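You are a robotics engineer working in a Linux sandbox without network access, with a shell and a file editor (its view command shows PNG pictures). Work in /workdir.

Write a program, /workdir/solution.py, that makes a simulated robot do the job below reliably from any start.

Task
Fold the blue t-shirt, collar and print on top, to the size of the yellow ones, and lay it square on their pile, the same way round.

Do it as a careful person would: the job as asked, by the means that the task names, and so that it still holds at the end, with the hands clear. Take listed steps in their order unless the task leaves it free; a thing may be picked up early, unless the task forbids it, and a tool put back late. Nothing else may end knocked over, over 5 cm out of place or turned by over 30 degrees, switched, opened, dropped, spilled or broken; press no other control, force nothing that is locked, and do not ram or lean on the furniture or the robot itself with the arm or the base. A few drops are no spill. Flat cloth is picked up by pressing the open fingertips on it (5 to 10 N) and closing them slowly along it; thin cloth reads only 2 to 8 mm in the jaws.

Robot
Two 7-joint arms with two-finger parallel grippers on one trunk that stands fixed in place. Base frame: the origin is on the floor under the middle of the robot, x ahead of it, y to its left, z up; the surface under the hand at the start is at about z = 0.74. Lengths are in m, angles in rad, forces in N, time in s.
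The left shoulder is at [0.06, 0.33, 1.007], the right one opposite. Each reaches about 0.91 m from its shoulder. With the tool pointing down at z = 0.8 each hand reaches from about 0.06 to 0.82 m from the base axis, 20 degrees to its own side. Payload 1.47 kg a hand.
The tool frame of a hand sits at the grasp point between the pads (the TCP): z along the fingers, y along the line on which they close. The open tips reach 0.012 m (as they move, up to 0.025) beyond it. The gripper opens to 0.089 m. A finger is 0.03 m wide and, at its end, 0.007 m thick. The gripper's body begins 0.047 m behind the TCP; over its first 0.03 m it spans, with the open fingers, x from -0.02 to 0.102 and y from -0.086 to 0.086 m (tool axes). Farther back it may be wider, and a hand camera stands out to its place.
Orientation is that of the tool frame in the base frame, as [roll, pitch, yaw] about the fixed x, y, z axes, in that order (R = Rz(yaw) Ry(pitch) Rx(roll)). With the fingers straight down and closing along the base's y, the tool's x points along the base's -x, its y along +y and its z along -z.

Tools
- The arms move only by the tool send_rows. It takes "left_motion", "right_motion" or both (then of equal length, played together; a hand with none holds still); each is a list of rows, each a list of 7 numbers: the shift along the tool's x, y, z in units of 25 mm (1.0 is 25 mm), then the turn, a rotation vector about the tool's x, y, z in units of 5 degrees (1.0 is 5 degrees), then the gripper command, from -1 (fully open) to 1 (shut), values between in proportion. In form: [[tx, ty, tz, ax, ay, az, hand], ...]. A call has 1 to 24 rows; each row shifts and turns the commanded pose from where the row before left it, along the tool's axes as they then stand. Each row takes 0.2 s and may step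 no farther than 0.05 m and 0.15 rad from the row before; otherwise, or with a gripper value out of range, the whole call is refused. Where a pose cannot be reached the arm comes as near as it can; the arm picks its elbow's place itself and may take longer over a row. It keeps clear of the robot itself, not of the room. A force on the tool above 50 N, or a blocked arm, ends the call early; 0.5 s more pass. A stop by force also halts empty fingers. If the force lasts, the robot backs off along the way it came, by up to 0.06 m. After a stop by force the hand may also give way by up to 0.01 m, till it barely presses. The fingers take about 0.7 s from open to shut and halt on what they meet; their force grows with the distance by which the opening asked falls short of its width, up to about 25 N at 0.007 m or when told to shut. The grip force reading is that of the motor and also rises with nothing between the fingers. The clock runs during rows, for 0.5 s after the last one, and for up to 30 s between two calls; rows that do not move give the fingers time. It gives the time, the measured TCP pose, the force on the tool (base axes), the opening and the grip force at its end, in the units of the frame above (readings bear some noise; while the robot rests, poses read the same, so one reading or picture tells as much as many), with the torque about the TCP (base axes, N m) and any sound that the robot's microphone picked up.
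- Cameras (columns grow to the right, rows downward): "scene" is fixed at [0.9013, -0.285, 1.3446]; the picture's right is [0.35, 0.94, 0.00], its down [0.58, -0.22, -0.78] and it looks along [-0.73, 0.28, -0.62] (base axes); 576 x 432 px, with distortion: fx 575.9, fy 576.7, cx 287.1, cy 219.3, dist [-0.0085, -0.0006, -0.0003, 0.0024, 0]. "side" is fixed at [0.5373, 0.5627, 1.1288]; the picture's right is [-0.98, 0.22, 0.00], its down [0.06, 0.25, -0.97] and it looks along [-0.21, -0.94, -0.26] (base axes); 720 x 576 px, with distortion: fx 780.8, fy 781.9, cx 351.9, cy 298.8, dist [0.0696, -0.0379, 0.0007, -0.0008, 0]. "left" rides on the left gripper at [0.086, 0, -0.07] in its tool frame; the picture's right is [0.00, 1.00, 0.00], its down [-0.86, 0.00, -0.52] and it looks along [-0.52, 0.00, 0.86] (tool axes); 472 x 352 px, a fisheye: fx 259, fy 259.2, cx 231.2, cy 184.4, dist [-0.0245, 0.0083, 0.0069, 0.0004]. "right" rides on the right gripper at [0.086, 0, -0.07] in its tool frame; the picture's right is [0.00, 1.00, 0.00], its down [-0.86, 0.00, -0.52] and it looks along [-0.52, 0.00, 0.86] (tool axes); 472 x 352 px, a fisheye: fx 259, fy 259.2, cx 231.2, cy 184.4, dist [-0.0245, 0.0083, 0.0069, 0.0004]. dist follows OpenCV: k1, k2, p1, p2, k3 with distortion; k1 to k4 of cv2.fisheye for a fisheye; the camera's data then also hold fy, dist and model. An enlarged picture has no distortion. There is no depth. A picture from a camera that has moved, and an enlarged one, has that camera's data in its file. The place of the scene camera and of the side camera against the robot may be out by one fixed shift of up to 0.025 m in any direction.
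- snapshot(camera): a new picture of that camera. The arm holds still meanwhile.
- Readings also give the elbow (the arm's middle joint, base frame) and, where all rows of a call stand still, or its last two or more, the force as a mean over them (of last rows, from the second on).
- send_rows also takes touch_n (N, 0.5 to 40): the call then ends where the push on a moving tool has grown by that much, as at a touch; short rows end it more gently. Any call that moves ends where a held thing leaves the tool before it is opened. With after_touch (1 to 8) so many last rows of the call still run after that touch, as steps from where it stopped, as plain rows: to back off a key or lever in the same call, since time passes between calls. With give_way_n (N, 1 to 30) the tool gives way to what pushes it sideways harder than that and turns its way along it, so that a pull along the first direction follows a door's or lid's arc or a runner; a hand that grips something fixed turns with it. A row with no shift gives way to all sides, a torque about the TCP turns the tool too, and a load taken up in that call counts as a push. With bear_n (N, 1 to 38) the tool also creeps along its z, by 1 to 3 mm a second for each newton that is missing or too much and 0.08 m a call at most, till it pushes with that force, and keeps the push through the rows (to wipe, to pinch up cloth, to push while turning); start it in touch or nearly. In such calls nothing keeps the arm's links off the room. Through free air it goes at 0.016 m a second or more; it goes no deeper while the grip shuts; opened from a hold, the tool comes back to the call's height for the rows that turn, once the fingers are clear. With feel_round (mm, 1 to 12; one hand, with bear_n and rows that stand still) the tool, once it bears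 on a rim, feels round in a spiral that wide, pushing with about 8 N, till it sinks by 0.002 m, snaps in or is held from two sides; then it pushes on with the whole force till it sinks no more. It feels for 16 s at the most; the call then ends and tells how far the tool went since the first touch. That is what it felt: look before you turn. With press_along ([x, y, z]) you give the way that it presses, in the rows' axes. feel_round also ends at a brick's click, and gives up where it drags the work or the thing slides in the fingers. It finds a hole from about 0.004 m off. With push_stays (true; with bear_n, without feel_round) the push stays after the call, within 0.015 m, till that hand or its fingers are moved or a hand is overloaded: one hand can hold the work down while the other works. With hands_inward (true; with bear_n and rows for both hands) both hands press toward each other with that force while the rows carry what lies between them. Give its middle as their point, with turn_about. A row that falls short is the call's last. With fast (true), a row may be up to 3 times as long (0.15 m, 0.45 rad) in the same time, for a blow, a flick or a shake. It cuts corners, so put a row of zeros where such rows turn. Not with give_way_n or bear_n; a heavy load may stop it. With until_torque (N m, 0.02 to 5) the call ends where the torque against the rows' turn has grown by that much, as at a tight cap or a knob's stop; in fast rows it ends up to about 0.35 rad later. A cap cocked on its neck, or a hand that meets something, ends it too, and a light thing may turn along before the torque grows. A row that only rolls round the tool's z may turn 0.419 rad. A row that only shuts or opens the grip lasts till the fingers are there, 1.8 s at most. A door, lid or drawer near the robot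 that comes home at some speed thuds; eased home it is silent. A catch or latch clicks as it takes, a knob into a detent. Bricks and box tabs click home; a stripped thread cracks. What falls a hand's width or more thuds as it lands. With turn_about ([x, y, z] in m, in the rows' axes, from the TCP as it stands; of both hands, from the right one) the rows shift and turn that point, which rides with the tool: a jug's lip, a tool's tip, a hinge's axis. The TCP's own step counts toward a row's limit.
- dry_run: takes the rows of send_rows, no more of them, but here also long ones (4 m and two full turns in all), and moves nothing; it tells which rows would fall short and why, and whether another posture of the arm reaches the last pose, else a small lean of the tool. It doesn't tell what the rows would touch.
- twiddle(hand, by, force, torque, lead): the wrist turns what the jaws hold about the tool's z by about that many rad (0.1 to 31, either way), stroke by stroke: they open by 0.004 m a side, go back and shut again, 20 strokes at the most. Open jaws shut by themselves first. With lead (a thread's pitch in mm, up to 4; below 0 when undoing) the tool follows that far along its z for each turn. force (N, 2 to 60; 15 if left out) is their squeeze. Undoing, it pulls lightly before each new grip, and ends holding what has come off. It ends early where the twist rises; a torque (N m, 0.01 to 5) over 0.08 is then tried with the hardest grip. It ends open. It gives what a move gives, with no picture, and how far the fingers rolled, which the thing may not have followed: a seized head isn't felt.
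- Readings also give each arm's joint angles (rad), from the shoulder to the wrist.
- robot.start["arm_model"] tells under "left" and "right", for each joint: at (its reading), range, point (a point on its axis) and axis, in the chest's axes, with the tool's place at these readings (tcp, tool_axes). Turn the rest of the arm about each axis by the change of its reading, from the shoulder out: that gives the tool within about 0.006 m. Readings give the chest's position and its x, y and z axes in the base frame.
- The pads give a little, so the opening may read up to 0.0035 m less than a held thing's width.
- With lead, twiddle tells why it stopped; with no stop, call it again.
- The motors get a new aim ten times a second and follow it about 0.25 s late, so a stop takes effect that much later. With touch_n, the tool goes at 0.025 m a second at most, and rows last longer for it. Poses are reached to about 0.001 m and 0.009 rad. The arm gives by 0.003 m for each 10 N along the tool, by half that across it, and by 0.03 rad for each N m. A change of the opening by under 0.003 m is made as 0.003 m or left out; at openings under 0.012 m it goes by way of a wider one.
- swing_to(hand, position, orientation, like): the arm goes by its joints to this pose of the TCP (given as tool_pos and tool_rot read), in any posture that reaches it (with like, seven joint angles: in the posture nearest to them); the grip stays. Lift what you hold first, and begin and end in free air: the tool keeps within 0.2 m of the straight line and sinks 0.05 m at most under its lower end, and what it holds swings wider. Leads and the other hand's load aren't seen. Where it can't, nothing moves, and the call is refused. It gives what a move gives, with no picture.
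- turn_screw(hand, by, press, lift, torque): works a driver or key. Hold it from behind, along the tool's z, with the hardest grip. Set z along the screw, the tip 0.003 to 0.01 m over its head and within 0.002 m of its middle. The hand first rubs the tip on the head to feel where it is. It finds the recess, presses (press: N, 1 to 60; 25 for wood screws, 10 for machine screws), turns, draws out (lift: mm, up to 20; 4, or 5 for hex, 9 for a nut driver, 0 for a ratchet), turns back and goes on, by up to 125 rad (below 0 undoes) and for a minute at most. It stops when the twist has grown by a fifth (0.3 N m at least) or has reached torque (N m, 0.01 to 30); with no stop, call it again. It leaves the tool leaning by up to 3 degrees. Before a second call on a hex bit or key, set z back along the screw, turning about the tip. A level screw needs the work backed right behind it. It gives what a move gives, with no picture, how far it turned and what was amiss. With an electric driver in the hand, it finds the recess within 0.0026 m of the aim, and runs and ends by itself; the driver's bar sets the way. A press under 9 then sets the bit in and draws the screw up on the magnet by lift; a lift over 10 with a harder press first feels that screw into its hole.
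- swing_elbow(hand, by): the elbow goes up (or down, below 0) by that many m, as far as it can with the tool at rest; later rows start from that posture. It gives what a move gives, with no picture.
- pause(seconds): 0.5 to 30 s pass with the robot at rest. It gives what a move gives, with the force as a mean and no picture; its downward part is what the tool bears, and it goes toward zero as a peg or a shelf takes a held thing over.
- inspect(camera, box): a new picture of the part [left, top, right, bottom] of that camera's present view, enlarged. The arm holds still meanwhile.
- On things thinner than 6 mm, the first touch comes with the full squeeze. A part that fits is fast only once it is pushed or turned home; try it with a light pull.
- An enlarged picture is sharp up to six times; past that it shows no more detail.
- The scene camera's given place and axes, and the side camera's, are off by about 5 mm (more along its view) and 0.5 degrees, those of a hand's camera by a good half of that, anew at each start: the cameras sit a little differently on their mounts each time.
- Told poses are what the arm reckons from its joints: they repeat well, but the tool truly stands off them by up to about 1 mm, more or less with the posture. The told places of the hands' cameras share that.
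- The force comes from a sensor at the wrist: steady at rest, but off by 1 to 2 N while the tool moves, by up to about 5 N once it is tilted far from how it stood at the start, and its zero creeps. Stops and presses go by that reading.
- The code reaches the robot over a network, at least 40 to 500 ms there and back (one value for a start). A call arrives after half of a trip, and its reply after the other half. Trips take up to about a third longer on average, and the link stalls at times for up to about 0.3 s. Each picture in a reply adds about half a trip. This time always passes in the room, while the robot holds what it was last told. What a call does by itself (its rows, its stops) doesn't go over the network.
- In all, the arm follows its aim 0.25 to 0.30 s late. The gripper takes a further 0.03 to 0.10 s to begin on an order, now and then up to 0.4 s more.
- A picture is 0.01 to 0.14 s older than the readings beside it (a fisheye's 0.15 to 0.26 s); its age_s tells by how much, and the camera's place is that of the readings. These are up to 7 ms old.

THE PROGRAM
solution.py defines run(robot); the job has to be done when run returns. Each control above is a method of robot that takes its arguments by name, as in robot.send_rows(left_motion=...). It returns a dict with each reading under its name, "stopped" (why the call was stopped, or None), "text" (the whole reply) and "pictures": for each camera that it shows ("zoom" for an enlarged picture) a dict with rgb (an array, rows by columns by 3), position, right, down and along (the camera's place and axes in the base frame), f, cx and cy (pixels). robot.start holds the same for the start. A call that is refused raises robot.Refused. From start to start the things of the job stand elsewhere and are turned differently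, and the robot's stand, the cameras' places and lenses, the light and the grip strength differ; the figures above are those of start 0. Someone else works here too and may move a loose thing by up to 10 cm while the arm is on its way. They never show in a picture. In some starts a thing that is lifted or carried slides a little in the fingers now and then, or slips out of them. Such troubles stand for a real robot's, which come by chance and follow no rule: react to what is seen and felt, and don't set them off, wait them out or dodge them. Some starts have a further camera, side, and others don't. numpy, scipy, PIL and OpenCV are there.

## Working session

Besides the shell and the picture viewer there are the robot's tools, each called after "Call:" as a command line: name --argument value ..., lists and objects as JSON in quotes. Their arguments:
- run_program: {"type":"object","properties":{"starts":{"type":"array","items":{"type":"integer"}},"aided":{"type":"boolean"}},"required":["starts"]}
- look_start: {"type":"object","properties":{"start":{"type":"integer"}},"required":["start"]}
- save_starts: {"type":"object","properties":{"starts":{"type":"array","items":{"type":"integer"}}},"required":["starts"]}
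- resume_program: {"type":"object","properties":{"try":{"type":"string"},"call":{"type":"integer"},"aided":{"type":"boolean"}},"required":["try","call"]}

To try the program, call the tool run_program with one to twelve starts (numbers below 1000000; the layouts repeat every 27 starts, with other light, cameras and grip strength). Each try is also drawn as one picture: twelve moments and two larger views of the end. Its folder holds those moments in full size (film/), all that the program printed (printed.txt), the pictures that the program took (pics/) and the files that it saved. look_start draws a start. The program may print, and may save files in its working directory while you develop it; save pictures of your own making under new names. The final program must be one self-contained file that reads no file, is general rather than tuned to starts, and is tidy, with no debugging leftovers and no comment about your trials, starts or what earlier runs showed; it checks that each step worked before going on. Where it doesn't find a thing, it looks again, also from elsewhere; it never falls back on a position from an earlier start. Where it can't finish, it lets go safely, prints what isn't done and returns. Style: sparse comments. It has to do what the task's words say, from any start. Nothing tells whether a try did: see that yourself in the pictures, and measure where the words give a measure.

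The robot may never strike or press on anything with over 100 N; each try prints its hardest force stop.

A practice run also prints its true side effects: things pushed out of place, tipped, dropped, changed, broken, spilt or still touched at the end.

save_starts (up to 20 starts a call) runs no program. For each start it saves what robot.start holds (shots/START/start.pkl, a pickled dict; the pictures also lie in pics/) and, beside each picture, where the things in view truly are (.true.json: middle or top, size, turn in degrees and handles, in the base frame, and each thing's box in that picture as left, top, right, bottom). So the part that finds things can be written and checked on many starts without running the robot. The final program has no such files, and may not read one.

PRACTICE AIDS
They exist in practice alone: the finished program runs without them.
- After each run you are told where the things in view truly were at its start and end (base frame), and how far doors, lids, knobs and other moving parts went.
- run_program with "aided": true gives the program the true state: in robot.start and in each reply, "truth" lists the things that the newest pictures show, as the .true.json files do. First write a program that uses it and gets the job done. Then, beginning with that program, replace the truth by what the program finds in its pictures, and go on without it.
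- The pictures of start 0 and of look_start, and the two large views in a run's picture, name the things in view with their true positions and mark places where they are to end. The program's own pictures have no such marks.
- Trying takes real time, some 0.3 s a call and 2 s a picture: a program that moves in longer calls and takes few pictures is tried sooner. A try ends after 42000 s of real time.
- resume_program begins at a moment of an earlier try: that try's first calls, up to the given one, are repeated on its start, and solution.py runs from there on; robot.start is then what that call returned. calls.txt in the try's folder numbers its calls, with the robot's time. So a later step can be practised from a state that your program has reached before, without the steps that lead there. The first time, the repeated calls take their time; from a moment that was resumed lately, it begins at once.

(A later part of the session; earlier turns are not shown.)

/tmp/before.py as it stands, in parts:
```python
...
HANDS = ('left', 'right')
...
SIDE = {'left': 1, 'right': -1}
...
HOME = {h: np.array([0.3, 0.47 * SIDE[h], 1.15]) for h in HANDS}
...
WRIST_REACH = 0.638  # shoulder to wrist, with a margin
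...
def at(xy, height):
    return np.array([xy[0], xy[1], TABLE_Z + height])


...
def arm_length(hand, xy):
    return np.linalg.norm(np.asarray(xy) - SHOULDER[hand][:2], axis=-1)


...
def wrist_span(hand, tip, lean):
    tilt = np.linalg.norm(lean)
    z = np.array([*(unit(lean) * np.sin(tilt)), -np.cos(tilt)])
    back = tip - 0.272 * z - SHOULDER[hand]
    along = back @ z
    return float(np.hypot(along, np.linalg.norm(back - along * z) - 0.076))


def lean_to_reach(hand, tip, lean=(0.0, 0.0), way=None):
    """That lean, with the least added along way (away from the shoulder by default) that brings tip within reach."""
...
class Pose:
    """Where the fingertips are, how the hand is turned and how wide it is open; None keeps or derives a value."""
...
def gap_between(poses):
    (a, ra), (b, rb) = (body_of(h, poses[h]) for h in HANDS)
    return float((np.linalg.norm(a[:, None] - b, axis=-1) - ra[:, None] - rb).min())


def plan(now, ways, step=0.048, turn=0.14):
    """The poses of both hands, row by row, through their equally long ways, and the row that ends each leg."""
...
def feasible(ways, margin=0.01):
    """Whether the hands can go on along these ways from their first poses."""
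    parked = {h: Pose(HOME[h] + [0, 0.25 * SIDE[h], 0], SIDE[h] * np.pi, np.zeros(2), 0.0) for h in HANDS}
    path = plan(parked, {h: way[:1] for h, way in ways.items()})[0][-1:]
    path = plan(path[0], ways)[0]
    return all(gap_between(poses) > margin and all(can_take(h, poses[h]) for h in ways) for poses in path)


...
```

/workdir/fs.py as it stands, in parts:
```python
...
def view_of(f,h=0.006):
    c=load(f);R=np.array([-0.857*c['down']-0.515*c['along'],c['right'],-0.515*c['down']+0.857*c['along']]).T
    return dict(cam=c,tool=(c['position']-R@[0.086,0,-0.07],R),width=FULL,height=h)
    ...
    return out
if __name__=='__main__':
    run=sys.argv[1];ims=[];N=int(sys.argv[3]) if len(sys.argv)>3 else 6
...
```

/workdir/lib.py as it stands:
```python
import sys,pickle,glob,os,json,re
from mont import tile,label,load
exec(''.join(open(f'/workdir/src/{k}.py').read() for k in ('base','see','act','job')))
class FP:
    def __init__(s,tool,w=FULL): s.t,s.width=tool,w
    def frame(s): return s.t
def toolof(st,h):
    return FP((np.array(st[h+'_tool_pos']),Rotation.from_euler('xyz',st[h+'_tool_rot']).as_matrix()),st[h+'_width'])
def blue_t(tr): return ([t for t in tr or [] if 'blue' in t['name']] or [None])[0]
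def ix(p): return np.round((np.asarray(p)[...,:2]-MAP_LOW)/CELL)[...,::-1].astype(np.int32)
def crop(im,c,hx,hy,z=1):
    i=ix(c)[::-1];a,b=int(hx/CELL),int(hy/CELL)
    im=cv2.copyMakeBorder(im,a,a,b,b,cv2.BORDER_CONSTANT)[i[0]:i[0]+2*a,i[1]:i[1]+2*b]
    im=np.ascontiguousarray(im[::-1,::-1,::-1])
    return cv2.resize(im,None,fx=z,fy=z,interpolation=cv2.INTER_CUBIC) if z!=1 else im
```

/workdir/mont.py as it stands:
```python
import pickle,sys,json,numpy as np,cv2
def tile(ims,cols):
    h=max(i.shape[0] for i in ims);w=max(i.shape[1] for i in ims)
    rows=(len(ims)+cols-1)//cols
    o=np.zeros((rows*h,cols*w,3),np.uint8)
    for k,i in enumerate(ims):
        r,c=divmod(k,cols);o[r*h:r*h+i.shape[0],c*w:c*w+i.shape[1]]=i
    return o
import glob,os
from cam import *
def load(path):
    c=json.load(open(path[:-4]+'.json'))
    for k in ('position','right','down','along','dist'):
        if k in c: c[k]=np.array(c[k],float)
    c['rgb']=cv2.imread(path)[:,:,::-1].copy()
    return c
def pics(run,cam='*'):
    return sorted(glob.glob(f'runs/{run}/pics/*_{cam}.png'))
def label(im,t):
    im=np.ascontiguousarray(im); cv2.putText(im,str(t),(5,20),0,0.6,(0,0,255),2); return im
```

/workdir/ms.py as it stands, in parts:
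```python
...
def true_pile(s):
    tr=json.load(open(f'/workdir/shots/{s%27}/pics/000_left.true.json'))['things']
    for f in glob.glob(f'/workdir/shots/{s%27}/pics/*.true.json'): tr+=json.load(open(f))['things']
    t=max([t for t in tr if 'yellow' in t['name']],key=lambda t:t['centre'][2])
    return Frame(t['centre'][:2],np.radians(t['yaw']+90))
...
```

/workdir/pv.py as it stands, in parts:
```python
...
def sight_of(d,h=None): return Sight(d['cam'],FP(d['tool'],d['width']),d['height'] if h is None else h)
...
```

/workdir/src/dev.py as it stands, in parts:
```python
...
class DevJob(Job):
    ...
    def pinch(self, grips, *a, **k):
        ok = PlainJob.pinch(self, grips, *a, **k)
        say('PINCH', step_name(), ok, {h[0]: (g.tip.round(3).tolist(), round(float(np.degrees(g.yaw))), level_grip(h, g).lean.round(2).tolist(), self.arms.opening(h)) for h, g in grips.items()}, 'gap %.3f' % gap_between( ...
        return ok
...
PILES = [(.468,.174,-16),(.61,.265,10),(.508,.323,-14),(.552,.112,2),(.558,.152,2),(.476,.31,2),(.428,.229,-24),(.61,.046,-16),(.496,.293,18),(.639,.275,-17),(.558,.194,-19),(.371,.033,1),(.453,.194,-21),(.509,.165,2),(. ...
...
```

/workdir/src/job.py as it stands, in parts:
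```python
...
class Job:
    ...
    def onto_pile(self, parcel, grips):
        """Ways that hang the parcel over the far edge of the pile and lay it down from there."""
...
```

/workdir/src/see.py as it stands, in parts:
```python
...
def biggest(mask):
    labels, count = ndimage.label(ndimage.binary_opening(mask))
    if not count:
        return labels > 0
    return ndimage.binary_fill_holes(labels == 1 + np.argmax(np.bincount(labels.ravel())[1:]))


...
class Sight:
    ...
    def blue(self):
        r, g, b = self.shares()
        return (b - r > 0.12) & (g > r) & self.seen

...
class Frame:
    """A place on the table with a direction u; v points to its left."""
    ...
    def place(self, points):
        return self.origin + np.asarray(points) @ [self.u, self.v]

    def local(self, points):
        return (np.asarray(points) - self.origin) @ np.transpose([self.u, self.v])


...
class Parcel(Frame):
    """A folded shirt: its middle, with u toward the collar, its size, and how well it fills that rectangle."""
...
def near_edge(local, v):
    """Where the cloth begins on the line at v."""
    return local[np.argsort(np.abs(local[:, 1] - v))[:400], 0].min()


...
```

```bash
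cd /workdir; python3 - <<'E'
import cv2,numpy as np
from mont import tile,label
ims=[]
for r,ks in (('042_start451',(129,133,139,146)),('042_start452',(114,118,124,130)),('038_start424',(131,134,140,147)),('038_start425',(117,121,127,133))):
    for k in ks: ims.append(label(cv2.resize(cv2.imread(f'runs/{r}/pics/{k:03d}_left.png'),None,fx=0.9,fy=0.9),f'{r[-3:]} {k}'))
cv2.imwrite('v/b.png',tile(ims,4))
E
cat > t33.py <<'E'
# how far out of reach the two-handed carry is on each layout
from lib import *
exec(open('/workdir/src/dev.py').read().split('PILES =')[1].split('\n')[0].join(['PILES =','']))
for n,(x,y,a) in enumerate(PILES):
    F=Frame((x,y),np.radians(a));o=[]
    for u,z in ((0.125,0.28),(0.122,0.245),(0.08,0.225),(-0.07,0.08),(-0.1,0.05)):
        p=at(F.place([u,-0.061]),z);l=lean_to_reach('right',p,0.52*F.v)
        o.append('%.3f/%.2f/%+.0f'%(arm_length('right',p[:2]),np.linalg.norm(l),1000*(wrist_span('right',p,l)-WRIST_REACH)))
    if arm_length('right',(x,y))>0.77: print(n,*o)
E
python3 t33.py
```

```text
1 0.882/1.03/-2 0.879/0.99/-3 0.843/0.80/-3 0.718/0.52/-65 0.694/0.52/-92
2 0.791/0.56/-5 0.789/0.52/-4 0.769/0.52/-33 0.712/0.52/-121 0.704/0.52/-131
9 0.851/0.81/-4 0.849/0.76/-3 0.825/0.63/-1 0.752/0.52/-75 0.741/0.52/-89
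19 0.943/1.43/+22 0.941/1.38/+21 0.917/1.22/-0 0.842/0.61/-4 0.829/0.54/-3
20 0.939/1.43/+19 0.938/1.40/+17 0.913/1.17/-1 0.837/0.59/-4 0.825/0.52/-3
21 0.877/0.93/-4 0.876/0.88/-4 0.853/0.75/-4 0.788/0.52/-42 0.777/0.52/-54
22 0.864/0.90/-2 0.862/0.86/-2 0.830/0.71/-4 0.727/0.52/-81 0.708/0.52/-103
25 0.800/0.61/-6 0.799/0.56/-6 0.777/0.52/-23 0.716/0.52/-116 0.707/0.52/-126
26 0.778/0.52/-3 0.776/0.52/-16 0.756/0.52/-45 0.698/0.52/-135 0.690/0.52/-144
```

View /workdir/v/b.png

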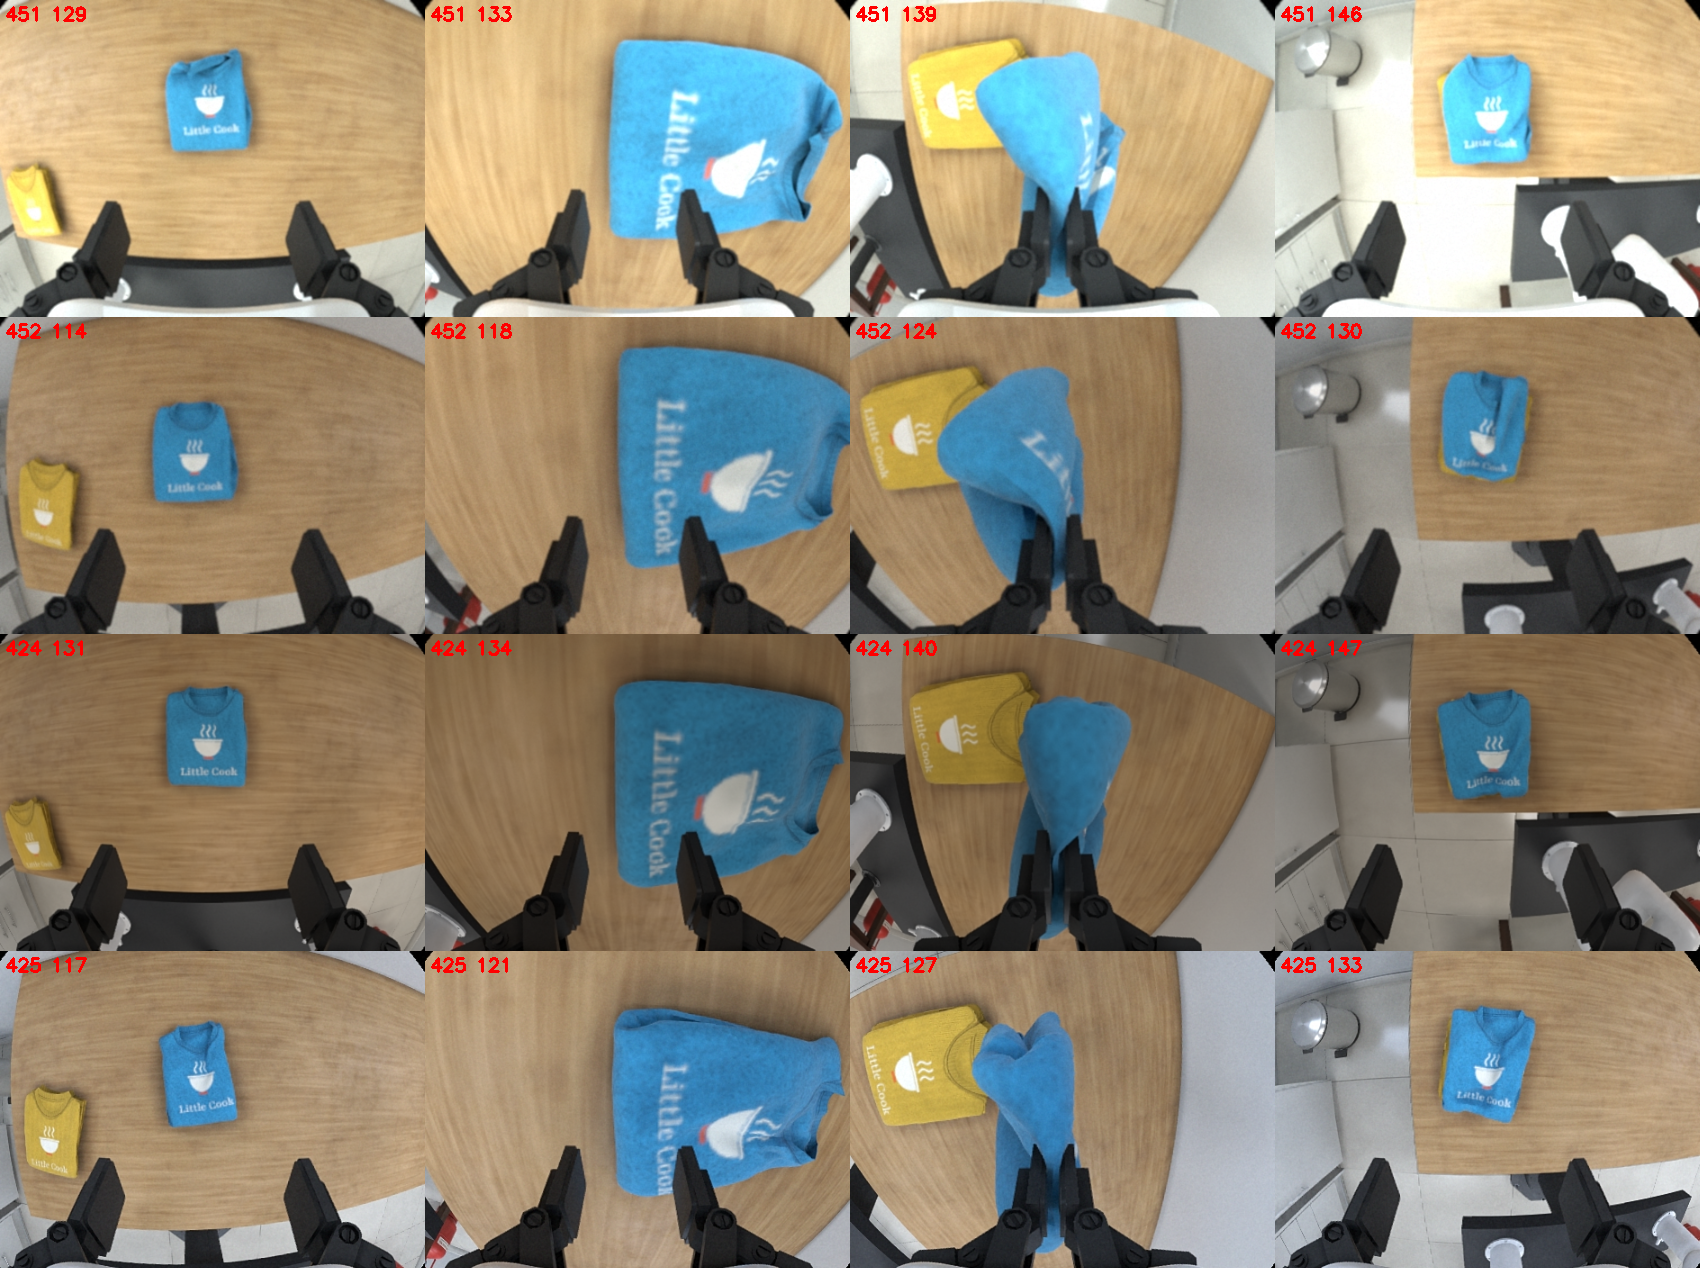

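```bash
cd /workdir; for f in runs/0[12]*_start*/log.txt runs/03[0-5]*_start*/log.txt; do s=${f#*start}; s=${s%/*}; l=$((s%27)); if [ $l = 19 -o $l = 20 ]; then echo "$f L$l $(grep -h '^PINCH carry' $f | cut -c17-150 | head -2 | tr '\n' ' ') $(grep -h 'CHECK laid' $f | head -1)"; fi; done | tail -14
cat > t34.py <<'E'
# the two-handed carry on real far-pile pictures: what stands in its way
from fs import *
from ms import true_pile
class J(Job):
    def __init__(s): pass
def case(run,s,k):
    d=view_of(glob.glob(f'runs/{run}_start{s}/pics/{k:03d}_*.png')[0],0.014);S=sight_of(d);P=Parcel(S,biggest(S.blue()))
    j=J();j.pile=true_pile(s);j.pile.size=np.array([.227,.187]);j.pile_height=0.042
    return j,P
CASES=[('042',451,129),('042',452,114),('038',424,131),('038',425,117),('042',453,119)]
def report(ways):
    parked = {h: Pose(HOME[h] + [0, 0.25 * SIDE[h], 0], SIDE[h] * np.pi, np.zeros(2), 0.0) for h in HANDS}
    path = plan(parked, {h: way[:1] for h, way in ways.items()})[0][-1:]
    path,ends = plan(path[0], ways)
    for k in ends:
        p=path[k];r=p['right'];l=p['left']
        print('   R',r.tip.round(3),'lean',r.lean.round(2),'%.2f'%np.linalg.norm(r.lean),'span %+.0f'%(1000*(wrist_span('right',r.tip,r.lean)-WRIST_REACH)),'yaw %.2f'%r.yaw,'| L lean',l.lean.round(2),'gap %.3f'%gap_between(p))
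    print('   worst span %+.0f gap %.3f'%(1000*max(wrist_span('right',p['right'].tip,p['right'].lean)-WRIST_REACH for p in path),min(map(gap_between,path))),feasible(ways))
if __name__=='__main__':
  for c in CASES:
    j,parcel=case(*c);local=parcel.local(parcel.points);low,high=np.percentile(local[local[:,0]<-0.06,1],[0.5,99.5])
    def edge(side,inset):
        v=(low+high)/2+side*max((high-low)/2-0.06,0.056);return parcel.place([near_edge(local,v)+inset,v])
    grips={h:Pose(edge(s,0.008),parcel.angle+s*np.radians(255),-0.24*s*parcel.v,0.05) for h,s in SIDE.items()}
    print(c,'fold width %.3f'%(high-low));report(j.onto_pile(parcel,grips))
E
python3 t34.py
```

```text
runs/012_start46/log.txt L19  
runs/012_start47/log.txt L20  
runs/012_start73/log.txt L19  
runs/012_start74/log.txt L20  
runs/014_start100/log.txt L19  True {'l': ([0.528, 0.092], 251, [-0.02, -0.24], 0.0071), 'r': ([0.524, -0.067], -259, [0.02, 0.24], 0.0104)} gap 0.090  
runs/015_start100/log.txt L19  True {'l': ([0.534, 0.08], 255, [-0.0, -0.24], 0.008), 'r': ([0.53, -0.06], -255, [0.0, 0.24], 0.0083)} gap 0.071  
runs/017_start128/log.txt L20  True {'l': ([0.654, -0.004], 270, [0.0, 0.0], 0.0058)} gap 0.363  
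runs/019_start154/log.txt L19  True {'l': ([0.518, -0.001], 270, [0.0, 0.0], 0.0071)} gap 0.321  
runs/021_start181/log.txt L19  False {'l': ([0.494, 0.002], 275, [0.0, 0.0], 0.05)} gap 0.322  True {'l': ([0.508, 0.003], 274, [0.0, 0.0], 0.0065)} gap 0.320  
runs/021_start182/log.txt L20  True {'l': ([0.67, 0.01], 270, [0.0, 0.0], 0.0068)} gap 0.373  
runs/026_start208/log.txt L19  True {'l': ([0.54, 0.001], 270, [0.0, 0.0], 0.0066)} gap 0.325  CHECK laid [234. 179.] fill 0.87 up True pile [230. 191.] ('edges', [[10.0, -12.0], [-3.0, 4.0]], 'angle -2.7')
runs/026_start209/log.txt L20  
runs/030_start235/log.txt L19  True {'l': ([0.506, 0.01], 276, [0.0, 0.0], 0.0084)} gap 0.322  CHECK laid [222. 182.] fill 0.86 up True pile [231. 190.] ('edges', [[1.0, -11.0], [-7.0, 3.0]], 'angle -2.6')
runs/030_start236/log.txt L20  True {'l': ([0.67, -0.003], 275, [0.0, 0.0], 0.006)} gap 0.372  True {'l': ([0.529, 0.415], 253, [0.0, 0.0], 0.0079)} gap 0.443  CHECK laid [245. 183.] fill 0.88 up True pile [228. 188.] ('edges', [[1.0, -12.0], [20.0, 13.0]], 'angle -7.6')
('042', 451, 129) fold width 0.178
   R [ 0.528 -0.045  0.78 ] lean [-0.03  0.24] 0.24 span -189 yaw -4.34 | L lean [ 0.03 -0.24] gap 0.048
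   R [ 0.577 -0.04   0.89 ] lean [-0.05  0.46] 0.46 span -142 yaw -4.34 | L lean [ 0.05 -0.46] gap 0.095
   R [ 0.647 -0.032  1.053] lean [-0.06  0.52] 0.52 span -26 yaw -4.34 | L lean [ 0.06 -0.52] gap 0.096
   R [0.502 0.492 1.048] lean [0.39 1.39] 1.45 span +14 yaw -4.29 | L lean [ 0.08 -0.51] gap 0.102
   R [0.499 0.491 1.013] lean [0.38 1.37] 1.42 span +11 yaw -4.29 | L lean [ 0.08 -0.51] gap 0.102
   R [0.465 0.496 0.993] lean [0.33 1.34] 1.38 span +0 yaw -4.29 | L lean [ 0.08 -0.51] gap 0.102
   R [0.301 0.48  0.822] lean [0.03 0.58] 0.58 span -2 yaw -4.29 | L lean [ 0.05 -0.32] gap 0.095
   R [0.272 0.475 0.793] lean [0.03 0.5 ] 0.50 span -1 yaw -4.29 | L lean [ 0.04 -0.24] gap 0.085
   worst span +14 gap 0.048 False
('042', 452, 114) fold width 0.186
   R [ 0.646 -0.051  0.78 ] lean [0.   0.24] 0.24 span -89 yaw -4.45 | L lean [ 0.   -0.24] gap 0.048
   R [ 0.696 -0.051  0.89 ] lean [0.   0.46] 0.46 span -47 yaw -4.45 | L lean [ 0.   -0.46] gap 0.095
   R [ 0.766 -0.051  1.045] lean [0.21 0.6 ] 0.64 span -1 yaw -4.45 | L lean [ 0.21 -0.6 ] gap 0.097
   R [0.748 0.294 1.04 ] lean [0.83 1.18] 1.45 span +8 yaw -4.63 | L lean [ 0.31 -0.47] gap 0.100
   R [0.745 0.294 1.005] lean [0.81 1.17] 1.42 span +6 yaw -4.63 | L lean [ 0.23 -0.48] gap 0.100
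   R [0.717 0.314 0.985] lean [0.75 1.16] 1.38 span +0 yaw -4.63 | L lean [ 0.16 -0.48] gap 0.100
   R [0.561 0.347 0.822] lean [0.2  0.52] 0.56 span -0 yaw -4.63 | L lean [-0.06 -0.32] gap 0.094
   R [0.531 0.352 0.793] lean [0.2  0.46] 0.50 span -4 yaw -4.63 | L lean [-0.04 -0.24] gap 0.084
   worst span +8 gap 0.048 False
('038', 424, 131) fold width 0.174
   R [ 0.51  -0.033  0.78 ] lean [-0.    0.24] 0.24 span -206 yaw -4.45 | L lean [ 0.   -0.24] gap 0.048
   R [ 0.56  -0.033  0.89 ] lean [-0.    0.46] 0.46 span -169 yaw -4.45 | L lean [ 0.   -0.46] gap 0.095
   R [ 0.63  -0.033  1.045] lean [-0.    0.52] 0.52 span -59 yaw -4.45 | L lean [ 0.   -0.52] gap 0.096
   R [0.499 0.488 1.04 ] lean [0.39 1.39] 1.45 span +8 yaw -4.29 | L lean [ 0.08 -0.51] gap 0.101
   R [0.496 0.488 1.005] lean [0.37 1.35] 1.40 span +6 yaw -4.29 | L lean [ 0.08 -0.51] gap 0.101
   R [0.463 0.497 0.985] lean [0.32 1.35] 1.38 span +0 yaw -4.29 | L lean [ 0.08 -0.51] gap 0.101
   R [0.306 0.478 0.822] lean [0.03 0.58] 0.58 span -3 yaw -4.29 | L lean [ 0.05 -0.32] gap 0.094
   R [0.276 0.473 0.793] lean [0.03 0.5 ] 0.50 span -2 yaw -4.29 | L lean [ 0.04 -0.24] gap 0.085
   worst span +8 gap 0.048 False
('038', 425, 117) fold width 0.157
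   R [ 0.658 -0.045  0.78 ] lean [-0.03  0.24] 0.24 span -69 yaw -4.34 | L lean [ 0.03 -0.24] gap 0.048
   R [ 0.708 -0.039  0.89 ] lean [-0.05  0.46] 0.46 span -19 yaw -4.34 | L lean [ 0.05 -0.46] gap 0.095
   R [ 0.777 -0.032  1.049] lean [0.27 0.65] 0.70 span -4 yaw -4.34 | L lean [ 0.22 -0.58] gap 0.098
   R [0.746 0.293 1.044] lean [0.83 1.18] 1.45 span +7 yaw -4.63 | L lean [ 0.31 -0.47] gap 0.100
   R [0.743 0.293 1.009] lean [0.81 1.17] 1.42 span +4 yaw -4.63 | L lean [ 0.26 -0.48] gap 0.100
   R [0.717 0.314 0.989] lean [0.75 1.16] 1.38 span +0 yaw -4.63 | L lean [ 0.16 -0.48] gap 0.100
   R [0.556 0.346 0.822] lean [0.2  0.52] 0.56 span -3 yaw -4.63 | L lean [-0.06 -0.32] gap 0.094
   R [0.526 0.352 0.793] lean [0.18 0.44] 0.48 span -2 yaw -4.63 | L lean [-0.04 -0.24] gap 0.081
   worst span +7 gap 0.048 False
('042', 453, 119) fold width 0.166
   R [ 0.56  -0.049  0.78 ] lean [0.   0.24] 0.24 span -168 yaw -4.45 | L lean [ 0.   -0.24] gap 0.048
   R [ 0.61  -0.049  0.89 ] lean [0.   0.46] 0.46 span -127 yaw -4.45 | L lean [ 0.   -0.46] gap 0.095
   R [ 0.68  -0.049  1.034] lean [0.   0.52] 0.52 span -23 yaw -4.45 | L lean [ 0.   -0.52] gap 0.096
   R [0.685 0.293 1.029] lean [0.45 0.86] 0.98 span -4 yaw -4.64 | L lean [ 0.1  -0.49] gap 0.099
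   R [0.682 0.294 0.994] lean [0.42 0.83] 0.93 span -4 yaw -4.64 | L lean [ 0.02 -0.5 ] gap 0.099
   R [0.641 0.302 0.974] lean [0.29 0.71] 0.77 span -1 yaw -4.64 | L lean [-0.1  -0.51] gap 0.098
   R [0.492 0.331 0.822] lean [0.08 0.34] 0.35 span -5 yaw -4.64 | L lean [-0.06 -0.32] gap 0.075
   R [0.462 0.337 0.793] lean [0.07 0.28] 0.29 span -6 yaw -4.64 | L lean [-0.05 -0.24] gap 0.054
   worst span -1 gap 0.048 True
```

```bash
cd /workdir && ls && cmp solution.py old/final_042.py && wc -l solution.py src/*
```

```text
big.py
build.sh
cam.py
fake.py
fake4.py
fake5.py
fin.py
final.sh
fm.py
fs.py
fs2.py
lib.py
mkvar.py
mont.py
ms.py
old
ov.py
pics
pv.py
rc.py
runs
sd.py
shots
solution.py
src
st.py
start0
sv.py
svc.py
t1.py
t10.py
t11.py
t12.py
t13.py
t14.py
t15.py
t16.py
t17.py
t18.py
t19.py
t2.py
t20.py
t21.py
t22.py
t23.py
t24.py
t25.py
t26.py
t27.py
t28.py
t29.py
t3.py
t30.py
t31.py
t32.py
t33.py
t34.py
t4.py
t5.py
t6.py
t7.py
t8.py
t9.py
tr.py
v
  1167 solution.py
   143 src/act.py
   285 src/base.py
   134 src/dev.py
    22 src/e1.py
    35 src/e2.py
   149 src/e3.py
   205 src/e4.py
   199 src/e5.py
   181 src/e6.py
   414 src/job.py
    30 src/k1.py
   325 src/see.py
     3 src/var.py
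  3292 total
```

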